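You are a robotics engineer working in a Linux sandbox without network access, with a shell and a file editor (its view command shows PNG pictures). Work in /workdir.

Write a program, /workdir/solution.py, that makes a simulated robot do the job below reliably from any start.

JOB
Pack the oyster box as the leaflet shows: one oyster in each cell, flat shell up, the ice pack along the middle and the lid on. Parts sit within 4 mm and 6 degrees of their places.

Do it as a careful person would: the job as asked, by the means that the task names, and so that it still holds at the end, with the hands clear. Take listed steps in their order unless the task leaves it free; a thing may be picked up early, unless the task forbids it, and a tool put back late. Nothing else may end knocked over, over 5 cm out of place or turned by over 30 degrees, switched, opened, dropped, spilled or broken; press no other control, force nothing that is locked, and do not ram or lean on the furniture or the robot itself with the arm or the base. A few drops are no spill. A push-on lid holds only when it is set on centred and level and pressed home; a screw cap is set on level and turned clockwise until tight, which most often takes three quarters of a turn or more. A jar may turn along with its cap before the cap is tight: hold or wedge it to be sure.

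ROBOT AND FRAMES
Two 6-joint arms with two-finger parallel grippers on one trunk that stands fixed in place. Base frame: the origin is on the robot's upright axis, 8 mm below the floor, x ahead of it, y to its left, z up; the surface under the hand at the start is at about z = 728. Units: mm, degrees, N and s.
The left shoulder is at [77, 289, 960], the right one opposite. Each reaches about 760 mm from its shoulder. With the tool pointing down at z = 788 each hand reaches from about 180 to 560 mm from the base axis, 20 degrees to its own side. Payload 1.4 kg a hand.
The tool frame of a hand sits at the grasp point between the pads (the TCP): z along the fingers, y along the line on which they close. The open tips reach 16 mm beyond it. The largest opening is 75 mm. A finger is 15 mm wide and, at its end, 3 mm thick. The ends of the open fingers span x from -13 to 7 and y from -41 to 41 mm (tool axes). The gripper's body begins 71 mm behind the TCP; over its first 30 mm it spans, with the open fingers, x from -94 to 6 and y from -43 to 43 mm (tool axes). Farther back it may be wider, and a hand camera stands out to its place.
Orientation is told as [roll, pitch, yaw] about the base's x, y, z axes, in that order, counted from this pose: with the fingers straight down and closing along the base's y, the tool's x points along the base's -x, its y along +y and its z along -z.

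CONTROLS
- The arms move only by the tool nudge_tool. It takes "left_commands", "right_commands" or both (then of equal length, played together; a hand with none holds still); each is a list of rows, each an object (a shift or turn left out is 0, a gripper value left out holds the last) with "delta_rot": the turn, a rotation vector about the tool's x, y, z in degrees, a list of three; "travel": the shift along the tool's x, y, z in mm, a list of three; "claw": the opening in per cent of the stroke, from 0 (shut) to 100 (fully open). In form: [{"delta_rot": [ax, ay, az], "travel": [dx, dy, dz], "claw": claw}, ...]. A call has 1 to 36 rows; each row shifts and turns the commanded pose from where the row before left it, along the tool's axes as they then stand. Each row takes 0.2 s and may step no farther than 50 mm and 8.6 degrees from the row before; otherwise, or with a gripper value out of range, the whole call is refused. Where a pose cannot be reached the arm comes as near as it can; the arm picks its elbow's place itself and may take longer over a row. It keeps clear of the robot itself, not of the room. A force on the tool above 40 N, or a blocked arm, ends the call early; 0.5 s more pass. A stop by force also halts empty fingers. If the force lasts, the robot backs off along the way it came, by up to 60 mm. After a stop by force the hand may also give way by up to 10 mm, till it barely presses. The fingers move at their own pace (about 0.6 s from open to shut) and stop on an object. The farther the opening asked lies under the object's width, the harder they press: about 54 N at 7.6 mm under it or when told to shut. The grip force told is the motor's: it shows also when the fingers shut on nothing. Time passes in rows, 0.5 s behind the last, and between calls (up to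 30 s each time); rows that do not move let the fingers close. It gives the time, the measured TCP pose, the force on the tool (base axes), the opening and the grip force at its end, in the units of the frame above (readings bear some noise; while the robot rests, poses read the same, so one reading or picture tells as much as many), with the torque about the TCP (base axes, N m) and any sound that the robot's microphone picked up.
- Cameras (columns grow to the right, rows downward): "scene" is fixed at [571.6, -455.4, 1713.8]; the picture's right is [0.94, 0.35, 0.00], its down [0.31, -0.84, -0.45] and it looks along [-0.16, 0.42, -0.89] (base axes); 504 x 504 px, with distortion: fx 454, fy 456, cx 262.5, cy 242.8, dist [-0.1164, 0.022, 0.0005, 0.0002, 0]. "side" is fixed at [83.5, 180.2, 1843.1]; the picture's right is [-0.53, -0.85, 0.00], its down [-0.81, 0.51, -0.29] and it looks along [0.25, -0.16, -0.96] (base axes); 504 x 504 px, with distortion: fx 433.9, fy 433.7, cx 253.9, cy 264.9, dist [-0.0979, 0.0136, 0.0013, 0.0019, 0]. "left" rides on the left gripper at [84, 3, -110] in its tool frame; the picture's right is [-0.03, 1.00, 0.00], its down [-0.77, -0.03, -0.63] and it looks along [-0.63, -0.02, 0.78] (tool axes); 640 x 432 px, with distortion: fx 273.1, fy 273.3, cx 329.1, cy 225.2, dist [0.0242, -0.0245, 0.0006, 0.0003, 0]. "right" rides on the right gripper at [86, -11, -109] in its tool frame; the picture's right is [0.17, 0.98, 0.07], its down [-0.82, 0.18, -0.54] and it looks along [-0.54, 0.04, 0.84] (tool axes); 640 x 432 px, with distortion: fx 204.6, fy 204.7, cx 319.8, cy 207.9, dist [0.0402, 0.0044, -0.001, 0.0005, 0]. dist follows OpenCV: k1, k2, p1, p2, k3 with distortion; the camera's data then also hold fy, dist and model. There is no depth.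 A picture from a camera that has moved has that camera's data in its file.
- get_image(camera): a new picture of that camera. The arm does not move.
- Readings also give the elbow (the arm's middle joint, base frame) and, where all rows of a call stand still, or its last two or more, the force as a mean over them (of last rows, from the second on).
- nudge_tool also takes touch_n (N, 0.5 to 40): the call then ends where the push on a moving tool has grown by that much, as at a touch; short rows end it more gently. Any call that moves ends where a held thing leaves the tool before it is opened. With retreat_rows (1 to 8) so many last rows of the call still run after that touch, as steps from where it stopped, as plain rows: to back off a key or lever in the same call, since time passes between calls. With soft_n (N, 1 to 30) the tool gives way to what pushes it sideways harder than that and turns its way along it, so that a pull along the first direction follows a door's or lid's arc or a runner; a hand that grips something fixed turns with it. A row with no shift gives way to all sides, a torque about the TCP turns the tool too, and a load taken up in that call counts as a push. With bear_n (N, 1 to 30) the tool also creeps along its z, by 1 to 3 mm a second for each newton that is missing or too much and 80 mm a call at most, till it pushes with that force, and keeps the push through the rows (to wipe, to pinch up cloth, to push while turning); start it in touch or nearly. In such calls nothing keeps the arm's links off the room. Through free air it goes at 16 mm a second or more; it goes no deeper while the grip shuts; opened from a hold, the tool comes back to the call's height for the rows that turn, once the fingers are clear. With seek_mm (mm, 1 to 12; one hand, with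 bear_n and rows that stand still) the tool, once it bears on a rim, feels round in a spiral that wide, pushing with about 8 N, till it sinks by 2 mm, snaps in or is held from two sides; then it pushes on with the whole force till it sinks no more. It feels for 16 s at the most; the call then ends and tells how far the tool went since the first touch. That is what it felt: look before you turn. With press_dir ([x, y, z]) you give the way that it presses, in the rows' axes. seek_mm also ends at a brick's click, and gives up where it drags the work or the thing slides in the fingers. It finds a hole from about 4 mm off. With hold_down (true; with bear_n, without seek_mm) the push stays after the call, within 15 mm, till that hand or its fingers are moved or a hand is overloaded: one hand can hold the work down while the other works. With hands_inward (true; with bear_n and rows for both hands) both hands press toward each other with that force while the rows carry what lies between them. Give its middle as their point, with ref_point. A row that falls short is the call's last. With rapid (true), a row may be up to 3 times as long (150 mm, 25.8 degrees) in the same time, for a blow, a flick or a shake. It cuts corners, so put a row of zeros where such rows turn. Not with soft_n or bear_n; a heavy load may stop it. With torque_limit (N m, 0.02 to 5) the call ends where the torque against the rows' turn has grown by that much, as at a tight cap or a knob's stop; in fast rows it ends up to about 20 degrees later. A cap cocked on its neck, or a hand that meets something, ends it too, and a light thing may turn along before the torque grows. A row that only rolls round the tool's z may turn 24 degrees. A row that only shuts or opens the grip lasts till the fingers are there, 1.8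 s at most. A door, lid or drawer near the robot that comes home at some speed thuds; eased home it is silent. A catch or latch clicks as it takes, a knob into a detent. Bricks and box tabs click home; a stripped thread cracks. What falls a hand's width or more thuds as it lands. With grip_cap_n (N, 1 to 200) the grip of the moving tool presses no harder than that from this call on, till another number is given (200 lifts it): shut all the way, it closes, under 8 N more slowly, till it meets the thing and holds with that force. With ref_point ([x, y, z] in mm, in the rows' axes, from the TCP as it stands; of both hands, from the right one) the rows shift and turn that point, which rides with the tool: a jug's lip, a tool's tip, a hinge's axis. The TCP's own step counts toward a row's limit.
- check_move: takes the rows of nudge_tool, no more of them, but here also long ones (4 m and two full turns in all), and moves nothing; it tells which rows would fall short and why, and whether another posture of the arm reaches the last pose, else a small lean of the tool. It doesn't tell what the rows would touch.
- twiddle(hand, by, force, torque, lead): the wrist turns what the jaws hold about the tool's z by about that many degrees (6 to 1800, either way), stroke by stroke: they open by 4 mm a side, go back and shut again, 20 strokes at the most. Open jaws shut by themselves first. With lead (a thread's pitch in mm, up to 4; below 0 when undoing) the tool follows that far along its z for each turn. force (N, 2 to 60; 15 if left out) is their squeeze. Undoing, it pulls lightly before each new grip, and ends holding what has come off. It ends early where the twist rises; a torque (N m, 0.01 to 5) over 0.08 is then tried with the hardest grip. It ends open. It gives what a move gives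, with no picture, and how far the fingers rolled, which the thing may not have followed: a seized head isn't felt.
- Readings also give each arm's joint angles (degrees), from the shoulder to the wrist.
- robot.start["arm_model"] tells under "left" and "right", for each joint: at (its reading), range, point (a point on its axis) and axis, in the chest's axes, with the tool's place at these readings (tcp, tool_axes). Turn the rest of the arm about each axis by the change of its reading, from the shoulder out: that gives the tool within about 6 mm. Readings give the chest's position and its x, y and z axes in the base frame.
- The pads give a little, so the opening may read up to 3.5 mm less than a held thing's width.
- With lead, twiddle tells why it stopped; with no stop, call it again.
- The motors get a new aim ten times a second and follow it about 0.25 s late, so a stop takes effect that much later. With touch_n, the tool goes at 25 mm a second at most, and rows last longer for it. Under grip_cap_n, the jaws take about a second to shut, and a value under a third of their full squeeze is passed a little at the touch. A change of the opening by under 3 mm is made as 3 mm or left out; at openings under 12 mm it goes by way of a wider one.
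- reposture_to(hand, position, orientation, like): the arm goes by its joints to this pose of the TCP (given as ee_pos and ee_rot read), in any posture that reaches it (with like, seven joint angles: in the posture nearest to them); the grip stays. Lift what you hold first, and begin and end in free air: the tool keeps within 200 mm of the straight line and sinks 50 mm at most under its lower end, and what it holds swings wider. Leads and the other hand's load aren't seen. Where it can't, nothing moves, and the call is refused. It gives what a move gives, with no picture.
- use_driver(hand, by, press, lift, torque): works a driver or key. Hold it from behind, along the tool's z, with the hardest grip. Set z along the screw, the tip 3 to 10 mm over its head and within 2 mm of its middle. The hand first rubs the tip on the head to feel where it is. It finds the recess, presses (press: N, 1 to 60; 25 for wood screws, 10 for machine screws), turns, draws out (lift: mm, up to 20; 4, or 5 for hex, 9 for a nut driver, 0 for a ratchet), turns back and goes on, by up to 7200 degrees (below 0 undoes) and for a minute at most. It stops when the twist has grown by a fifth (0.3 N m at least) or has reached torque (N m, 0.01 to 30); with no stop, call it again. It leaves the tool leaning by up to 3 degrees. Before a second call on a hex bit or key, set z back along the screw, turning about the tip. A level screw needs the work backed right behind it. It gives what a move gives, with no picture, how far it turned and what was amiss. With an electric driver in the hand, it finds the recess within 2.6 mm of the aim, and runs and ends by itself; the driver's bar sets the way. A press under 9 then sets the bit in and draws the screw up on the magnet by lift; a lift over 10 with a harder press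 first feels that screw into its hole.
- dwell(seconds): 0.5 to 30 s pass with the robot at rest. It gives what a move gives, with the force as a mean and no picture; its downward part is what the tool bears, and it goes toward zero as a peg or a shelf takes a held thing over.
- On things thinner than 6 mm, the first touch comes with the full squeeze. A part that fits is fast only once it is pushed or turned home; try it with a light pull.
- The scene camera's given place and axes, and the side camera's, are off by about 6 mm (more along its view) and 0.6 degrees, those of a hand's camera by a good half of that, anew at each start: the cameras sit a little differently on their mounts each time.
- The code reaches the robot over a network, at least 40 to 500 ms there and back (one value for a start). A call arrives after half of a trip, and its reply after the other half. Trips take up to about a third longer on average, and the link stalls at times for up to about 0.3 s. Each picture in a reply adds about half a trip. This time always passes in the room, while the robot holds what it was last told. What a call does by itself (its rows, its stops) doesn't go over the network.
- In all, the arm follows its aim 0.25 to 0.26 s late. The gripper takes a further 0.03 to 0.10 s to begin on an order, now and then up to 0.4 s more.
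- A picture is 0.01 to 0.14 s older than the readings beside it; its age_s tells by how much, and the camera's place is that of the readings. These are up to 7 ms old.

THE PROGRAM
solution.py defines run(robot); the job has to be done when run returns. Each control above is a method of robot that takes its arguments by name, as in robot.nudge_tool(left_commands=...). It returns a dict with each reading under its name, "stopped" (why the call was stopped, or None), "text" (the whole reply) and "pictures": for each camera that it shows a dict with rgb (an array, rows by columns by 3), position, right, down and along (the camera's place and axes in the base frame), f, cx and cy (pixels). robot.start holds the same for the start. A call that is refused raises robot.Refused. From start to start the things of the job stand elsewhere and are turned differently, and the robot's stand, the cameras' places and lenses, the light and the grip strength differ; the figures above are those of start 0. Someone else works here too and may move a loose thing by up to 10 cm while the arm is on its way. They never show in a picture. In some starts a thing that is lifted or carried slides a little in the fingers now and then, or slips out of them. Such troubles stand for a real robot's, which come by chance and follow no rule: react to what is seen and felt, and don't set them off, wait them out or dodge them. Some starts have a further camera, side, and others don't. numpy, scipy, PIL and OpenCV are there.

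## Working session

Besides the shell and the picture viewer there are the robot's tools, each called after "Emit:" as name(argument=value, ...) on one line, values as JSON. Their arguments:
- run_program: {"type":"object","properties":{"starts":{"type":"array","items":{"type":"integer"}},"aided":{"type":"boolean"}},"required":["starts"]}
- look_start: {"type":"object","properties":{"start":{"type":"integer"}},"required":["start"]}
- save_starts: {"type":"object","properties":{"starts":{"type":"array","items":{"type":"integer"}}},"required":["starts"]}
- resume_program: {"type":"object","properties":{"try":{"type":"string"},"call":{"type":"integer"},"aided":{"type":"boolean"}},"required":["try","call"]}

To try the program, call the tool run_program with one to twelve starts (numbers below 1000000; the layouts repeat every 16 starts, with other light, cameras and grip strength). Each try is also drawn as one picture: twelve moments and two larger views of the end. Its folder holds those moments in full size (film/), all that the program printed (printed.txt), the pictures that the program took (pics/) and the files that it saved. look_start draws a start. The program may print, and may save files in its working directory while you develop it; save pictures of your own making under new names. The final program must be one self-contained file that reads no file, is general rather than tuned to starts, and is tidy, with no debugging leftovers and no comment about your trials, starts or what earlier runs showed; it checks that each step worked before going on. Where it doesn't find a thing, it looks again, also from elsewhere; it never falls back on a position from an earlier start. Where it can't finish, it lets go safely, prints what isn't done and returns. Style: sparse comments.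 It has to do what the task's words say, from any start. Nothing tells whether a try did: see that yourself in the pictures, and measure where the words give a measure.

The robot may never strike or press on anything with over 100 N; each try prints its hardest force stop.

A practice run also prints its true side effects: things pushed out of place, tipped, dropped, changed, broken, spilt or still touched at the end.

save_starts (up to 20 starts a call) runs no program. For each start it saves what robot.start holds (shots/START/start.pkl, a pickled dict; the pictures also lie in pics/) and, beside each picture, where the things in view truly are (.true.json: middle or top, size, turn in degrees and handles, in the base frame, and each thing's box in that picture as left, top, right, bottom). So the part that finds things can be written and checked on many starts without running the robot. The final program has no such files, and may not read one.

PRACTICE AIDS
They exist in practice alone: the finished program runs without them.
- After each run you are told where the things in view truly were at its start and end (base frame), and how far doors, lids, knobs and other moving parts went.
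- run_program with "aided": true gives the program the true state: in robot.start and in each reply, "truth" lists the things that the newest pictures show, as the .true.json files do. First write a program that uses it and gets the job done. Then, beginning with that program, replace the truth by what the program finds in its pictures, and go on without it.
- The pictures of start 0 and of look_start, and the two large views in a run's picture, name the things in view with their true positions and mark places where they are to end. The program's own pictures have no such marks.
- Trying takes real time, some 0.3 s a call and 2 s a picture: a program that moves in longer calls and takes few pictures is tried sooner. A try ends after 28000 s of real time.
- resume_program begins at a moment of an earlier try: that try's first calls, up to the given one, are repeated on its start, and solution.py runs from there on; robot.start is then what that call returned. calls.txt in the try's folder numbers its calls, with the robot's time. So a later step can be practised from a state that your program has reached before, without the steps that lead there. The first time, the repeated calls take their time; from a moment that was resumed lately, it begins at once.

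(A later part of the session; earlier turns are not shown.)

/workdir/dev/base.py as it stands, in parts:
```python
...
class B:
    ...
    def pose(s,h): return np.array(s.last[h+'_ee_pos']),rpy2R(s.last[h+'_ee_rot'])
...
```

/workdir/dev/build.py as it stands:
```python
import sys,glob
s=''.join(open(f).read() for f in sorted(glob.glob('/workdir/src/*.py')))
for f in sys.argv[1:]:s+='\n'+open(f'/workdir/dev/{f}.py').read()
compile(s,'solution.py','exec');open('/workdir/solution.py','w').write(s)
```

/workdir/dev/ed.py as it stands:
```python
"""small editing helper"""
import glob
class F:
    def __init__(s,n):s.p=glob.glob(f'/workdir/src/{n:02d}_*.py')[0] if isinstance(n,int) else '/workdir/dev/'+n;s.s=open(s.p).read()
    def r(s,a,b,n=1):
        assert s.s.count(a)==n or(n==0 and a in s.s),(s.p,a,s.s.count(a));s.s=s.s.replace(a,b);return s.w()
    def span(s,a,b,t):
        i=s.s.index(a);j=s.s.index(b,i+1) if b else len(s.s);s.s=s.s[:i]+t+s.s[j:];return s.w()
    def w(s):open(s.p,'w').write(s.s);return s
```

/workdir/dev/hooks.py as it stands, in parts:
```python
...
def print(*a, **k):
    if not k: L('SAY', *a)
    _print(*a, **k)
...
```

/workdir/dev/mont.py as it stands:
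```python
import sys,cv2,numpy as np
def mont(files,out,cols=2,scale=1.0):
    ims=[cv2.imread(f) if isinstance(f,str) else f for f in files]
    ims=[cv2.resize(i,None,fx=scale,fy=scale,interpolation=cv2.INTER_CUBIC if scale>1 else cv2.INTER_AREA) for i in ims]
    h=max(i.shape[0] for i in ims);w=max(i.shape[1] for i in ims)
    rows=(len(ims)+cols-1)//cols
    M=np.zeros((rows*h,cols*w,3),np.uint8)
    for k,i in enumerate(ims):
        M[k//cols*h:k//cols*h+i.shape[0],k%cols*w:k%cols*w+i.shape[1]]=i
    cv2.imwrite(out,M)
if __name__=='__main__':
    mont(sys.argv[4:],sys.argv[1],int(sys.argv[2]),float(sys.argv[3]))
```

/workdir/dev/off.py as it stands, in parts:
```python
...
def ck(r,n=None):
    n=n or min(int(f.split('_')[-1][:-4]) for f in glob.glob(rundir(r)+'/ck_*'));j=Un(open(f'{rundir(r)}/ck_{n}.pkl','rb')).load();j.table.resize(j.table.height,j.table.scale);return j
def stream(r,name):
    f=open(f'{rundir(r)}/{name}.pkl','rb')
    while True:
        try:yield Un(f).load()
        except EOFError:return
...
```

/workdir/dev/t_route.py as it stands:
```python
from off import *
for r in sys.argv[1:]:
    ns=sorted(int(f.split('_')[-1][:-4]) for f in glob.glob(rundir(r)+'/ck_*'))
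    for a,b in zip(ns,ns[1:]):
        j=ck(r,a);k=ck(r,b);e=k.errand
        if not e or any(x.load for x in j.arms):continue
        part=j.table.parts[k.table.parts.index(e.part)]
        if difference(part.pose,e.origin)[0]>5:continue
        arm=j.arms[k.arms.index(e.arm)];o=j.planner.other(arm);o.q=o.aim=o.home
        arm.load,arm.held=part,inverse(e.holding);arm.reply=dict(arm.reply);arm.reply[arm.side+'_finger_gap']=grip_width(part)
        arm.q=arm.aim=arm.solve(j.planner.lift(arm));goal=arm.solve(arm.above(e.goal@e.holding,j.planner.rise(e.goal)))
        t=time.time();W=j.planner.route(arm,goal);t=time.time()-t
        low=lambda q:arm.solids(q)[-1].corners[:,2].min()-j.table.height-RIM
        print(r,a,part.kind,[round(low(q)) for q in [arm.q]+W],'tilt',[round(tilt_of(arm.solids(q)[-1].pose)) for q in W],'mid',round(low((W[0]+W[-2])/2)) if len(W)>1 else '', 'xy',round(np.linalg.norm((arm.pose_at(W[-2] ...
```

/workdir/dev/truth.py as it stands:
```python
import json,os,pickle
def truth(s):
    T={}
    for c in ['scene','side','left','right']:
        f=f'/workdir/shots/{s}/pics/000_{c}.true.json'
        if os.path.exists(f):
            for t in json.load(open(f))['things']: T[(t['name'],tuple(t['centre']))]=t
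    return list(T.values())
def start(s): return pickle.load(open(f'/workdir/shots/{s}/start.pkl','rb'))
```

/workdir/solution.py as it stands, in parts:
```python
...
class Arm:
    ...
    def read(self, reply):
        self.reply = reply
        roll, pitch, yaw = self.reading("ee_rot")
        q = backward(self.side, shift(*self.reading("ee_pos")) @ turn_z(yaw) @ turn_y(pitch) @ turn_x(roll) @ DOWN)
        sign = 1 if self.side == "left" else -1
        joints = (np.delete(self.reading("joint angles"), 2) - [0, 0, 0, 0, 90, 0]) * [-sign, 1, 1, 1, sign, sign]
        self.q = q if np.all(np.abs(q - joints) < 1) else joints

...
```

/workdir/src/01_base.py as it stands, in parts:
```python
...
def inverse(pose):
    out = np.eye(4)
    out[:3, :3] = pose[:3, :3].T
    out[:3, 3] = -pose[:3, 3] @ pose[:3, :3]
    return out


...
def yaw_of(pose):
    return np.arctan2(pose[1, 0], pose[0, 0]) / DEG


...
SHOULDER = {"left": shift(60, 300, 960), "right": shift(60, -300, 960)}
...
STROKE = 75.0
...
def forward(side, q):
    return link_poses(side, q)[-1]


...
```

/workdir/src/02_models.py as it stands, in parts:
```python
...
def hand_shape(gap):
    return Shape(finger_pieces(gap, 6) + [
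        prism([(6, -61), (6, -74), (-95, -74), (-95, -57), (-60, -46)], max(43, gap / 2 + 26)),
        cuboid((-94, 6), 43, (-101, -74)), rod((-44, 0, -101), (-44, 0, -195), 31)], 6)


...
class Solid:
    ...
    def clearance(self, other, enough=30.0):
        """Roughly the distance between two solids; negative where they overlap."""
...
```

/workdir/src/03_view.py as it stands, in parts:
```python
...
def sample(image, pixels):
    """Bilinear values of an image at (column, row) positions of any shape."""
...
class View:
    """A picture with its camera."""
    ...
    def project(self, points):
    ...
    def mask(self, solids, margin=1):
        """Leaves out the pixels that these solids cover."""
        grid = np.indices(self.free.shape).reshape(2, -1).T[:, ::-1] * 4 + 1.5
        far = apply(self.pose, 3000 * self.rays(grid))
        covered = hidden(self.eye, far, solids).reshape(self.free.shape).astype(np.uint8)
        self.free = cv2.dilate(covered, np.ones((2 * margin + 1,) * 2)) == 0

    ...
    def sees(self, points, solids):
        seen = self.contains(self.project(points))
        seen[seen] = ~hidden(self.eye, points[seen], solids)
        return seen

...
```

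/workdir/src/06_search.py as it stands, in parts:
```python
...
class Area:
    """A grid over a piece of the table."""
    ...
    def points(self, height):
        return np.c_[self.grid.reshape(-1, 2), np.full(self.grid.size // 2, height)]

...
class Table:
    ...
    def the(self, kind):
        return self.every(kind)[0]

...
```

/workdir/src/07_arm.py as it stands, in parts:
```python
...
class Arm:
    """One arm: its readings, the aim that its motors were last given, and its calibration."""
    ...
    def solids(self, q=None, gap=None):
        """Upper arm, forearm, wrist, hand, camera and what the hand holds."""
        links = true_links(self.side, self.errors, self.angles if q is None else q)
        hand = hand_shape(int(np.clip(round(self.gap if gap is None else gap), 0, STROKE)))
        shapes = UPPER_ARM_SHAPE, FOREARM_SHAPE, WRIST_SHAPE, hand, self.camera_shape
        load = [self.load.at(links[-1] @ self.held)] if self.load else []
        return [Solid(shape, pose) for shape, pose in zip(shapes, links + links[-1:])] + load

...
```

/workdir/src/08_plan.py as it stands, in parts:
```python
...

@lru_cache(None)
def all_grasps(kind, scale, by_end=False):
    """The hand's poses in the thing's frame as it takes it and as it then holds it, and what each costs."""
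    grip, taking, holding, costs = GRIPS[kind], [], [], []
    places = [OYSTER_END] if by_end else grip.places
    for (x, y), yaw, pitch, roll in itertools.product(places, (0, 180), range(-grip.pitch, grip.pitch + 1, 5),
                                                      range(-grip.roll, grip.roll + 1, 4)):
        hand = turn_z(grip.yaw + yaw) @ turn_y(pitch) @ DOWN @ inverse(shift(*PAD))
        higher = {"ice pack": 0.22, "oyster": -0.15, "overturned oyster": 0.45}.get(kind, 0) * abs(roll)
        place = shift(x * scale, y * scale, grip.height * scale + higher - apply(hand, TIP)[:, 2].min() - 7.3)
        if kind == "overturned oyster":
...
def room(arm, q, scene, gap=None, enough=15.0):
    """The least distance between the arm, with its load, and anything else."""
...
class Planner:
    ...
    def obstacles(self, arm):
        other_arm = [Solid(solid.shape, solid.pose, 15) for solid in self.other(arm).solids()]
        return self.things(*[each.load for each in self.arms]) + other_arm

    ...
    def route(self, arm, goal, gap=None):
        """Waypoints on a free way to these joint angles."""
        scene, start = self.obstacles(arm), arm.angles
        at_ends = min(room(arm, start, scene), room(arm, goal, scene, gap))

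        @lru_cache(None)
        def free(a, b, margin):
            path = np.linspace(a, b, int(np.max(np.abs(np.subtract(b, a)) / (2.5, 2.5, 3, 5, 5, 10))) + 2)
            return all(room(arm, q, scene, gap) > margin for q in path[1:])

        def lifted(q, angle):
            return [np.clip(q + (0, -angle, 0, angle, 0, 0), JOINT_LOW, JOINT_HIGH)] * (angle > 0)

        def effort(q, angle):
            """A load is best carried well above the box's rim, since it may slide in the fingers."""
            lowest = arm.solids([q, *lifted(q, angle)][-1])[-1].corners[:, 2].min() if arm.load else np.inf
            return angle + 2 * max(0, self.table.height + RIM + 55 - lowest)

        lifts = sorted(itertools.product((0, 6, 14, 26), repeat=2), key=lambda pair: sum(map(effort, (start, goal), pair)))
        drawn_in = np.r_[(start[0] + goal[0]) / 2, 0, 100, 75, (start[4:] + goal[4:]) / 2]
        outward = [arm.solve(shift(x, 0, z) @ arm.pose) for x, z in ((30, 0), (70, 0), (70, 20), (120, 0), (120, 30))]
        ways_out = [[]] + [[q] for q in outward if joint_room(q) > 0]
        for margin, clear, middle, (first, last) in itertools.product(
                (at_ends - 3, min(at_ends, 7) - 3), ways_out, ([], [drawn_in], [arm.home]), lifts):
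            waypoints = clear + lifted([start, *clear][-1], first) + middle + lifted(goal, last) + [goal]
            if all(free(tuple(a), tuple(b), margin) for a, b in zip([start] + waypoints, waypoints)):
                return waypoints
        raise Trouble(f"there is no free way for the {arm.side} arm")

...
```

```bash
cd /workdir/dev; export OMP_NUM_THREADS=1 OPENBLAS_NUM_THREADS=1; cat > /tmp/a.py <<'E'
import sys;sys.path.insert(0,'/workdir/dev')
from off import *
r='046_start127';j=ck(r,428);k=ck(r,476);arm=j.arms[1];leaf=j.table.the('leaflet');print(leaf.pose[:2,3],yaw_of(leaf.pose))
for n,side,q0,path,_,q1,fr,load in stream(r,'follow'):
    if side=='right' and(429<=n<=445 or 405<=n<=408):
        arm.load=j.table.the('ice pack') if load else None;arm.held=inverse(k.errand.holding)
        C=np.array([[s.clearance(leaf,60) for s in arm.solids(q,56)] for q in [q0,*path,q1]])
        print(n,len(path),C.min(0).round(),C.min(1).round().astype(int) if len(path)>12 else '')
E
python3 /tmp/a.py; grep -E "^(44[2-4]) " ../runs/046_start127/texts.txt | sed 's/.*right_ee_pos/right_ee_pos/' | cut -c1-330
```

```text
[607.3  197.97] -76.86934617151137
405 4 [60. 60. 60. 38. 60. 56.] 
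407 44 [60. 60. 60. 40. 60. 10.] [40 41 44 49 55 60 60 60 60 60 54 49 43 36 26 13 10 17 25 34 45 57 60 60 60 60 60 60 60 60 60 60 60 60 60 60 60 60 60 60 60 60 60 60 60 60]
429 2 [60. 60. 60. 40. 60.] 
431 3 [60. 60. 60. 40. 60.] 
433 1 [60. 60. 60. 40. 60.] 
434 4 [60. 60. 60. 39. 60.] 
435 1 [60. 60. 60. 39. 60.] 
436 1 [60. 60. 60. 39. 60.] 
437 1 [60. 60. 60. 39. 60.] 
438 1 [60. 60. 60. 37. 60.] 
439 1 [60. 60. 60. 37. 60.] 
440 1 [60. 60. 60. 37. 60.] 
442 4 [60. 60. 60. 38. 60. 54.] 
444 44 [60. 60. 60. 38. 60.  7.] [38 39 42 47 53 59 60 60 59 55 50 45 40 33 22  9  7 14 22 31 42 54 60 60 60 60 60 60 60 60 60 60 60 60 60 60 60 60 60 60 60 60 60 60 60 60]
right_ee_pos: [653.5, -107.3, 770.4] | right_ee_rot: [14.2, -34.2, -9.1] | right_contact_force: [-3.4, -0.6, -1.4] | right_ft_torque: [0.02, -0.11, -0.01] | right_finger_gap: 52.0 | right_gripper_force: 58.3 | right_joint angles: [16.8, 70.2, 0.0, 47.6, 25.4, 90.9, 21.1] | right_elbow: [317.1, -222.9, 1048.8] | right joints allo
right_ee_pos: [331.5, 215.6, 935.6] | right_ee_rot: [13.9, -32.8, 2.1] | right_contact_force: [-2.1, -6.7, -4.3] | right_ft_torque: [0.07, -0.04, 0.09] | right_finger_gap: 51.6 | right_gripper_force: 57.3 | right_joint angles: [64.8, 57.1, 0.0, 33.7, 60.1, 110.9, 53.1] | right_elbow: [162.8, -81.1, 1103.0] | right joints allow a
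right_ee_pos: [344.5, 249.0, 826.2] | right_ee_rot: [14.6, -33.1, 1.6] | right_contact_force: [-4.8, -9.8, -2.9] | right_ft_torque: [0.06, -0.07, -0.01] | right_finger_gap: 51.6 | right_gripper_force: 56.8 | right_joint angles: [65.1, 70.3, 0.0, 33.3, 46.7, 111.2, 53.5] | right_elbow: [172.9, -56.1, 1049.0] | right joints allow 
```

```bash
cd /workdir/dev; export OMP_NUM_THREADS=1 OPENBLAS_NUM_THREADS=1; python3 - <<'E'
from ed import F
F(8).span('''        @lru_cache(None)
        def free(''','''        def lifted(''','''        @lru_cache(None)
        def space(*q):
            return room(arm, np.array(q), scene, gap, 20)

        def free(a, b, wanted):
            margin = min(wanted, max(at_ends, min(space(*a), space(*b)))) - 3
            path = np.linspace(a, b, int(np.max(np.abs(b - a) / (2, 2, 3, 5, 5, 10))) + 2)
            return all(space(*q) > margin for q in path[1:])

''').r('''        for margin, clear, middle, (first, last) in itertools.product(
                (at_ends - 3, min(at_ends, 7) - 3), ''','''        for wanted, clear, middle, (first, last) in itertools.product(
                (20, 12, min(at_ends, 7)), ''').r('free(tuple(a), tuple(b), margin)','free(a, b, wanted)')
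F('t_route.py').span("        print(r,a,part.kind",None,"""        sc=j.planner.obstacles(arm);Q=[arm.q]+W
        print(r[4:],a,part.kind[:5],[round(low(q)) for q in Q],'room',[round(min(room(arm,q,sc,None,30) for q in np.linspace(x,y,12))) for x,y in zip(Q,W)],'len',round(sum(np.abs(x-y).max() for x,y in zip(Q,W))),'/',round(np.abs(Q[0]-Q[-1]).max()),'%.1fs'%t)
""")
E
sed -n '/def route/,/raise Trouble/p' ../src/08_plan.py; python3 t_route.py 046_start127 046_start124 046_start115
```

```text
    def route(self, arm, goal, gap=None):
        """Waypoints on a free way to these joint angles."""
        scene, start = self.obstacles(arm), arm.angles
        at_ends = min(room(arm, start, scene), room(arm, goal, scene, gap))

        @lru_cache(None)
        def space(*q):
            return room(arm, np.array(q), scene, gap, 20)

        def free(a, b, wanted):
            margin = min(wanted, max(at_ends, min(space(*a), space(*b)))) - 3
            path = np.linspace(a, b, int(np.max(np.abs(b - a) / (2, 2, 3, 5, 5, 10))) + 2)
            return all(space(*q) > margin for q in path[1:])

        def lifted(q, angle):
            return [np.clip(q + (0, -angle, 0, angle, 0, 0), JOINT_LOW, JOINT_HIGH)] * (angle > 0)

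        def effort(q, angle):
            """A load is best carried well above the box's rim, since it may slide in the fingers."""
            lowest = arm.solids([q, *lifted(q, angle)][-1])[-1].corners[:, 2].min() if arm.load else np.inf
            return angle + 2 * max(0, self.table.height + RIM + 55 - lowest)

        lifts = sorted(itertools.product((0, 6, 14, 26), repeat=2), key=lambda pair: sum(map(effort, (start, goal), pair)))
        drawn_in = np.r_[(start[0] + goal[0]) / 2, 0, 100, 75, (start[4:] + goal[4:]) / 2]
        outward = [arm.solve(shift(x, 0, z) @ arm.pose) for x, z in ((30, 0), (70, 0), (70, 20), (120, 0), (120, 30))]
        ways_out = [[]] + [[q] for q in outward if joint_room(q) > 0]
        for wanted, clear, middle, (first, last) in itertools.product(
                (20, 12, min(at_ends, 7)), ways_out, ([], [drawn_in], [arm.home]), lifts):
            waypoints = clear + lifted([start, *clear][-1], first) + middle + lifted(goal, last) + [goal]
            if all(free(a, b, wanted) for a, b in zip([start] + waypoints, waypoints)):
                return waypoints
        raise Trouble(f"there is no free way for the {arm.side} arm")
start127 82 long  [-31, 74, 78, 10] room [18, 14, 14] len 81 / 53 0.1s
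start127 116 short [-31, 84, 80, 9] room [18, 30, 13] len 135 / 107 0.1s
start127 149 short [-32, 78, 65, 10] room [18, 30, 14] len 122 / 94 0.1s
start127 182 oyste [1, 38, 80, 10] room [6, 20, 27] len 50 / 30 0.1s
start127 185 oyste [1, 38, 80, 10] room [6, 20, 26] len 50 / 30 0.1s
start127 193 oyste [1, 85, 70, 10] room [10, 30, 27] len 63 / 35 0.1s
start127 225 oyste [-29, 80, 92, 10] room [27, 30, 26] len 70 / 42 0.1s
start127 248 oyste [-29, 85, 81, 10] room [28, 30, 24] len 88 / 60 0.1s
start127 279 oyste [-29, 65, 64, 10] room [23, 30, 29] len 155 / 127 0.1s
start127 307 oyste [-29, 51, 61, 10] room [21, 27, 16] len 127 / 107 0.1s
start127 345 oyste [-29, 49, 61, -29] room [30, 16, 3] len 77 / 49 0.1s
start127 366 oyste [-29, 63, 10] room [17, 5] len 62 / 48 0.4s
start127 393 ice p [-39, 79, 79, -39] room [30, 30, 30] len 28 / 0 0.0s
start127 428 ice p [-39, 174, 62, 10] room [30, 19, 5] len 81 / 49 0.1s
start127 476 lid [-39, -19, 12, 17] room [17, 20, 15] len 77 / 70 0.5s
start124 80 long  [-31, 81, 74, 10] room [18, 30, 14] len 138 / 110 0.1s
start124 115 short [-31, 81, 63, 10] room [18, 29, 14] len 104 / 76 0.1s
start124 151 short [-31, 82, 66, 10] room [18, 30, 15] len 103 / 75 0.1s
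start124 227 oyste [-29, 83, 91, 10] room [26, 30, 25] len 73 / 45 0.1s
start124 259 oyste [-29, 85, 88, 11] room [25, 30, 26] len 81 / 53 0.1s
start124 281 oyste [-29, 81, 49, -29] room [22, 30, 28] len 124 / 84 0.1s
start124 304 oyste [-29, 87, 81, 11] room [29, 30, 29] len 104 / 76 0.1s
start124 331 oyste [-29, 57, -29] room [30, 13] len 144 / 130 0.3s
start124 353 oyste [-29, 68, 51, 10] room [23, 30, 25] len 54 / 34 0.1s
start124 385 oyste [-29, 60, 61, 10] room [27, 30, 21] len 95 / 75 0.1s
start124 422 oyste [-29, 70, 60, -29] room [29, 30, 24] len 64 / 36 0.1s
start124 444 oyste [-29, 64, 78, 11] room [24, 30, 26] len 98 / 70 0.1s
start124 469 ice p [-39, 79, 60, 10] room [30, 30, 30] len 75 / 55 0.1s
start124 534 ice p [10, 86, 85, 10] room [30, 30, 30] len 29 / 1 0.1s
start124 579 lid [-39, -39, 114, 52, 18] room [18, 18, 21, 21] len 155 / 101 0.2s
start115 80 long  [-31, 66, 82, 12] room [18, 30, 14] len 80 / 52 0.1s
start115 114 short [-31, 80, 85, 12] room [18, 30, 14] len 147 / 119 0.1s
start115 151 short [-31, 76, 71, 12] room [18, 30, 14] len 132 / 104 0.1s
start115 194 oyste [-29, 68, 78, 12] room [17, 30, 28] len 152 / 124 0.1s
start115 218 oyste [-29, 86, 86, 12] room [28, 30, 26] len 155 / 127 0.1s
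start115 240 oyste [-29, 73, 69, 12] room [17, 27, 25] len 143 / 115 0.1s
start115 272 oyste [1, 87, 58, 12] room [4, 7, 7] len 71 / 43 0.1s
start115 292 oyste [-29, 89, 68, 12] room [27, 30, 28] len 113 / 85 0.1s
start115 321 oyste [-29, 90, 86, 12] room [28, 30, 22] len 136 / 108 0.1s
start115 370 ice p [-39, 79, 56, 12] room [19, 5, 2] len 126 / 98 0.1s
start115 407 ice p [12, 81, 83, 12] room [30, 30, 30] len 30 / 2 0.1s
start115 445 lid [-39, -19, 16, 51, 20] room [19, 22, 22, 22] len 82 / 69 0.4s
start115 449 lid [-39, -19, 16, 51, 20] room [19, 22, 22, 22] len 83 / 69 0.4s
start115 465 lid [-39, 49, 163, 50, 19] room [18, 17, 26, 21] len 94 / 74 0.3s
```

Emit:
save_starts(starts=[1020,1021,1022,1023,1024,1025,1026,1027,1028,1029,1030,1031,1032,1033,1034,1035,1036,1037,1038,1039])

```text
shots/1020: start.pkl, pics/000_scene.true.json, pics/000_right.true.json, pics/000_left.true.json, pics/000_side.true.json
shots/1021: start.pkl, pics/000_scene.true.json, pics/000_right.true.json, pics/000_left.true.json, pics/000_side.true.json
shots/1022: start.pkl, pics/000_scene.true.json, pics/000_right.true.json, pics/000_left.true.json, pics/000_side.true.json
shots/1023: start.pkl, pics/000_scene.true.json, pics/000_right.true.json, pics/000_left.true.json, pics/000_side.true.json
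shots/1024: start.pkl, pics/000_scene.true.json, pics/000_right.true.json, pics/000_left.true.json, pics/000_side.true.json
shots/1025: start.pkl, pics/000_scene.true.json, pics/000_right.true.json, pics/000_left.true.json, pics/000_side.true.json
shots/1026: start.pkl, pics/000_scene.true.json, pics/000_right.true.json, pics/000_left.true.json, pics/000_side.true.json
shots/1027: start.pkl, pics/000_scene.true.json, pics/000_right.true.json, pics/000_left.true.json, pics/000_side.true.json
shots/1028: start.pkl, pics/000_scene.true.json, pics/000_right.true.json, pics/000_left.true.json, pics/000_side.true.json
shots/1029: start.pkl, pics/000_scene.true.json, pics/000_right.true.json, pics/000_left.true.json, pics/000_side.true.json
shots/1030: start.pkl, pics/000_scene.true.json, pics/000_right.true.json, pics/000_left.true.json, pics/000_side.true.json
shots/1031: start.pkl, pics/000_scene.true.json, pics/000_right.true.json, pics/000_left.true.json, pics/000_side.true.json
shots/1032: start.pkl, pics/000_scene.true.json, pics/000_right.true.json, pics/000_left.true.json, pics/000_side.true.json
shots/1033: start.pkl, pics/000_scene.true.json, pics/000_right.true.json, pics/000_left.true.json, pics/000_side.true.json
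shots/1034: start.pkl, pics/000_scene.true.json, pics/000_right.true.json, pics/000_left.true.json, pics/000_side.true.json
shots/1035: start.pkl, pics/000_scene.true.json, pics/000_right.true.json, pics/000_left.true.json, pics/000_side.true.json
shots/1036: start.pkl, pics/000_scene.true.json, pics/000_right.true.json, pics/000_left.true.json, pics/000_side.true.json
shots/1037: start.pkl, pics/000_scene.true.json, pics/000_right.true.json, pics/000_left.true.json, pics/000_side.true.json
shots/1038: start.pkl, pics/000_scene.true.json, pics/000_right.true.json, pics/000_left.true.json, pics/000_side.true.json
shots/1039: start.pkl, pics/000_scene.true.json, pics/000_right.true.json, pics/000_left.true.json, pics/000_side.true.json
```

Emit:
save_starts(starts=[1040,1041,1042,1043,1044,1045,1046,1047,1048,1049,1050,1051,1052,1053,1054,1055,1056,1057,1058,1059])

```text
shots/1040: start.pkl, pics/000_scene.true.json, pics/000_right.true.json, pics/000_left.true.json, pics/000_side.true.json
shots/1041: start.pkl, pics/000_scene.true.json, pics/000_right.true.json, pics/000_left.true.json, pics/000_side.true.json
shots/1042: start.pkl, pics/000_scene.true.json, pics/000_right.true.json, pics/000_left.true.json, pics/000_side.true.json
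shots/1043: start.pkl, pics/000_scene.true.json, pics/000_right.true.json, pics/000_left.true.json, pics/000_side.true.json
shots/1044: start.pkl, pics/000_scene.true.json, pics/000_right.true.json, pics/000_left.true.json, pics/000_side.true.json
shots/1045: start.pkl, pics/000_scene.true.json, pics/000_right.true.json, pics/000_left.true.json, pics/000_side.true.json
shots/1046: start.pkl, pics/000_scene.true.json, pics/000_right.true.json, pics/000_left.true.json, pics/000_side.true.json
shots/1047: start.pkl, pics/000_scene.true.json, pics/000_right.true.json, pics/000_left.true.json, pics/000_side.true.json
shots/1048: start.pkl, pics/000_scene.true.json, pics/000_right.true.json, pics/000_left.true.json, pics/000_side.true.json
shots/1049: start.pkl, pics/000_scene.true.json, pics/000_right.true.json, pics/000_left.true.json, pics/000_side.true.json
shots/1050: start.pkl, pics/000_scene.true.json, pics/000_right.true.json, pics/000_left.true.json, pics/000_side.true.json
shots/1051: start.pkl, pics/000_scene.true.json, pics/000_right.true.json, pics/000_left.true.json, pics/000_side.true.json
shots/1052: start.pkl, pics/000_scene.true.json, pics/000_right.true.json, pics/000_left.true.json, pics/000_side.true.json
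shots/1053: start.pkl, pics/000_scene.true.json, pics/000_right.true.json, pics/000_left.true.json, pics/000_side.true.json
shots/1054: start.pkl, pics/000_scene.true.json, pics/000_right.true.json, pics/000_left.true.json, pics/000_side.true.json
shots/1055: start.pkl, pics/000_scene.true.json, pics/000_right.true.json, pics/000_left.true.json, pics/000_side.true.json
shots/1056: start.pkl, pics/000_scene.true.json, pics/000_right.true.json, pics/000_left.true.json, pics/000_side.true.json
shots/1057: start.pkl, pics/000_scene.true.json, pics/000_right.true.json, pics/000_left.true.json, pics/000_side.true.json
shots/1058: start.pkl, pics/000_scene.true.json, pics/000_right.true.json, pics/000_left.true.json, pics/000_side.true.json
shots/1059: start.pkl, pics/000_scene.true.json, pics/000_right.true.json, pics/000_left.true.json, pics/000_side.true.json
```

Emit:
save_starts(starts=[1060,1061,1062,1063,1064,1065,1066,1067,1068,1069,1070,1071,1072,1073,1074,1075,1076,1077,1078,1079])

```text
shots/1060: start.pkl, pics/000_scene.true.json, pics/000_right.true.json, pics/000_left.true.json, pics/000_side.true.json
shots/1061: start.pkl, pics/000_scene.true.json, pics/000_right.true.json, pics/000_left.true.json, pics/000_side.true.json
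shots/1062: start.pkl, pics/000_scene.true.json, pics/000_right.true.json, pics/000_left.true.json, pics/000_side.true.json
shots/1063: start.pkl, pics/000_scene.true.json, pics/000_right.true.json, pics/000_left.true.json, pics/000_side.true.json
shots/1064: start.pkl, pics/000_scene.true.json, pics/000_right.true.json, pics/000_left.true.json, pics/000_side.true.json
shots/1065: start.pkl, pics/000_scene.true.json, pics/000_right.true.json, pics/000_left.true.json, pics/000_side.true.json
shots/1066: start.pkl, pics/000_scene.true.json, pics/000_right.true.json, pics/000_left.true.json, pics/000_side.true.json
shots/1067: start.pkl, pics/000_scene.true.json, pics/000_right.true.json, pics/000_left.true.json, pics/000_side.true.json
shots/1068: start.pkl, pics/000_scene.true.json, pics/000_right.true.json, pics/000_left.true.json, pics/000_side.true.json
shots/1069: start.pkl, pics/000_scene.true.json, pics/000_right.true.json, pics/000_left.true.json, pics/000_side.true.json
shots/1070: start.pkl, pics/000_scene.true.json, pics/000_right.true.json, pics/000_left.true.json, pics/000_side.true.json
shots/1071: start.pkl, pics/000_scene.true.json, pics/000_right.true.json, pics/000_left.true.json, pics/000_side.true.json
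shots/1072: start.pkl, pics/000_scene.true.json, pics/000_right.true.json, pics/000_left.true.json, pics/000_side.true.json
shots/1073: start.pkl, pics/000_scene.true.json, pics/000_right.true.json, pics/000_left.true.json, pics/000_side.true.json
shots/1074: start.pkl, pics/000_scene.true.json, pics/000_right.true.json, pics/000_left.true.json, pics/000_side.true.json
shots/1075: start.pkl, pics/000_scene.true.json, pics/000_right.true.json, pics/000_left.true.json, pics/000_side.true.json
shots/1076: start.pkl, pics/000_scene.true.json, pics/000_right.true.json, pics/000_left.true.json, pics/000_side.true.json
shots/1077: start.pkl, pics/000_scene.true.json, pics/000_right.true.json, pics/000_left.true.json, pics/000_side.true.json
shots/1078: start.pkl, pics/000_scene.true.json, pics/000_right.true.json, pics/000_left.true.json, pics/000_side.true.json
shots/1079: start.pkl, pics/000_scene.true.json, pics/000_right.true.json, pics/000_left.true.json, pics/000_side.true.json
```

```bash
cd /workdir/dev; export OMP_NUM_THREADS=1 OPENBLAS_NUM_THREADS=1; cat > t_screen.py <<'E'
from off import *
S=[106]+list(range(32))+list(range(1000,1080));R=[];names=[]
for s in S:
    st=start(s);T=truth(s);row={}
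    O=np.array([[*t['centre'][:2],t['foot_top_z'][1]] for t in T if 'cupped' in t['name']]);box=[t for t in T if t['name']=='oyster box'][0]
    for side in SHOULDER:
        v=View(st['pictures'][side]);a=Arm(types.SimpleNamespace(start=st),side);v.mask([Solid(hand_shape(STROKE),forward(side,a.q))],5)
        g=Area((220,-400),(600,500),6).points(720);p=sample(v.rgb,v.project(g))[v.sees(g,[])]+1.
        b=np.median(p[p[:,2]>1.15*p[:,0]],0);w=np.median(p[p[:,0]>1.7*p[:,2]],0)
        k=side[0];row[k+'blueRB']=np.log(b[0]/b[2]);row[k+'blueGB']=np.log(b[1]/b[2]);row[k+'bright']=np.log(b[1]);row[k+'clip']=np.sqrt((p.max(1)>253).mean())
        grey=cv2.cvtColor(v.rgb,cv2.COLOR_RGB2GRAY).astype(np.float32)[:200];l=np.abs(cv2.Laplacian(grey,-1));row[k+'noise']=np.log(np.mean(np.sort(l.ravel())[:l.size//2])/b[1]+1e-3);row[k+'sharp']=np.log(np.percentile(l,99.5)/b[1])
        if side=='right':
            pts=(O[:,None]+[[x,y,0] for x in(-8,0,8) for y in(-8,0,8)]).reshape(-1,3);o=np.median(sample(v.rgb,v.project(pts))[v.sees(pts,[])],0)+1.
            row['oyRG']=np.log(o[0]/o[1]);row['oyRB']=np.log(o[0]/o[2]);row['oy/table']=np.log(o[1]/b[1])
    row['size']=box['size'][0];row['z']=box['foot_top_z'][0]
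    R.append(list(row.values()));names=list(row)
R=np.array(R);Z=(R-np.nanmedian(R,0))/np.nanstd(R,0)
for i in np.argsort(-np.nanmax(np.abs(Z),1))[:26]:print(S[i],S[i]%16,{n:round(float(z),1) for n,z in zip(names,Z[i]) if abs(z)>2})
E
python3 t_screen.py 2>&1 | tail -30
```

```text
numpy/_core/fromnumeric.py:3860: RuntimeWarning: Mean of empty slice.
  return _methods._mean(a, axis=axis, dtype=dtype,
numpy/_core/_methods.py:136: RuntimeWarning: invalid value encountered in divide
  ret = um.true_divide(
8 8 {'lclip': 3.0, 'rclip': 5.1, 'oyRB': -2.1}
1072 0 {'lclip': 4.6}
27 11 {'rblueRB': 2.2, 'rclip': 3.9}
1009 1 {'rblueRB': 2.0, 'rclip': 3.9, 'size': 2.2}
19 3 {'rblueRB': -3.8, 'rblueGB': -3.1}
7 7 {'lbright': 2.2, 'lclip': 3.8, 'oyRB': -2.1, 'size': 2.2}
106 10 {'rblueRB': 3.4, 'rblueGB': 2.5, 'rclip': 3.7, 'oyRG': 2.4, 'oyRB': 2.1}
1007 15 {'lclip': 3.7, 'rblueRB': -2.1}
1041 1 {'rbright': 2.3, 'rclip': 3.4, 'oyRG': -3.7, 'oyRB': -2.9, 'size': 2.2}
28 12 {'lblueRB': -2.1, 'oyRG': -2.7, 'oyRB': -3.7}
22 6 {'lclip': 3.6, 'rclip': 3.0}
1004 12 {'oyRB': -3.2}
24 8 {'lsharp': -2.0, 'oyRB': -3.2}
1074 2 {'rclip': 3.2}
1013 5 {'rblueGB': -2.9, 'oyRG': 3.1}
1079 7 {'lclip': 3.1, 'size': 2.2}
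6 6 {'lclip': 3.0}
1005 13 {'rclip': 2.8}
11 11 {'lblueGB': 2.8}
1075 3 {'lclip': 2.8}
1043 3 {'rbright': 2.7, 'rnoise': -2.0, 'oy/table': -2.3}
1077 5 {'rblueGB': -2.7}
1019 11 {'lbright': -2.6, 'oy/table': 2.1}
1014 6 {'lblueRB': 2.6}
9 9 {'lblueRB': -2.5, 'oyRB': -2.4}
30 14 {'lnoise': 2.1, 'rbright': -2.4}
```

```bash
cd /workdir/dev; python3 build.py hooks x_1; python3 -c "import ast;ast.parse(open('../solution.py').read())"; rm -rf old/src_047; cp -r ../src old/src_047; df -h /workdir | tail -1
```

```text
/dev/vda        252G   30G   52G  37% /
```

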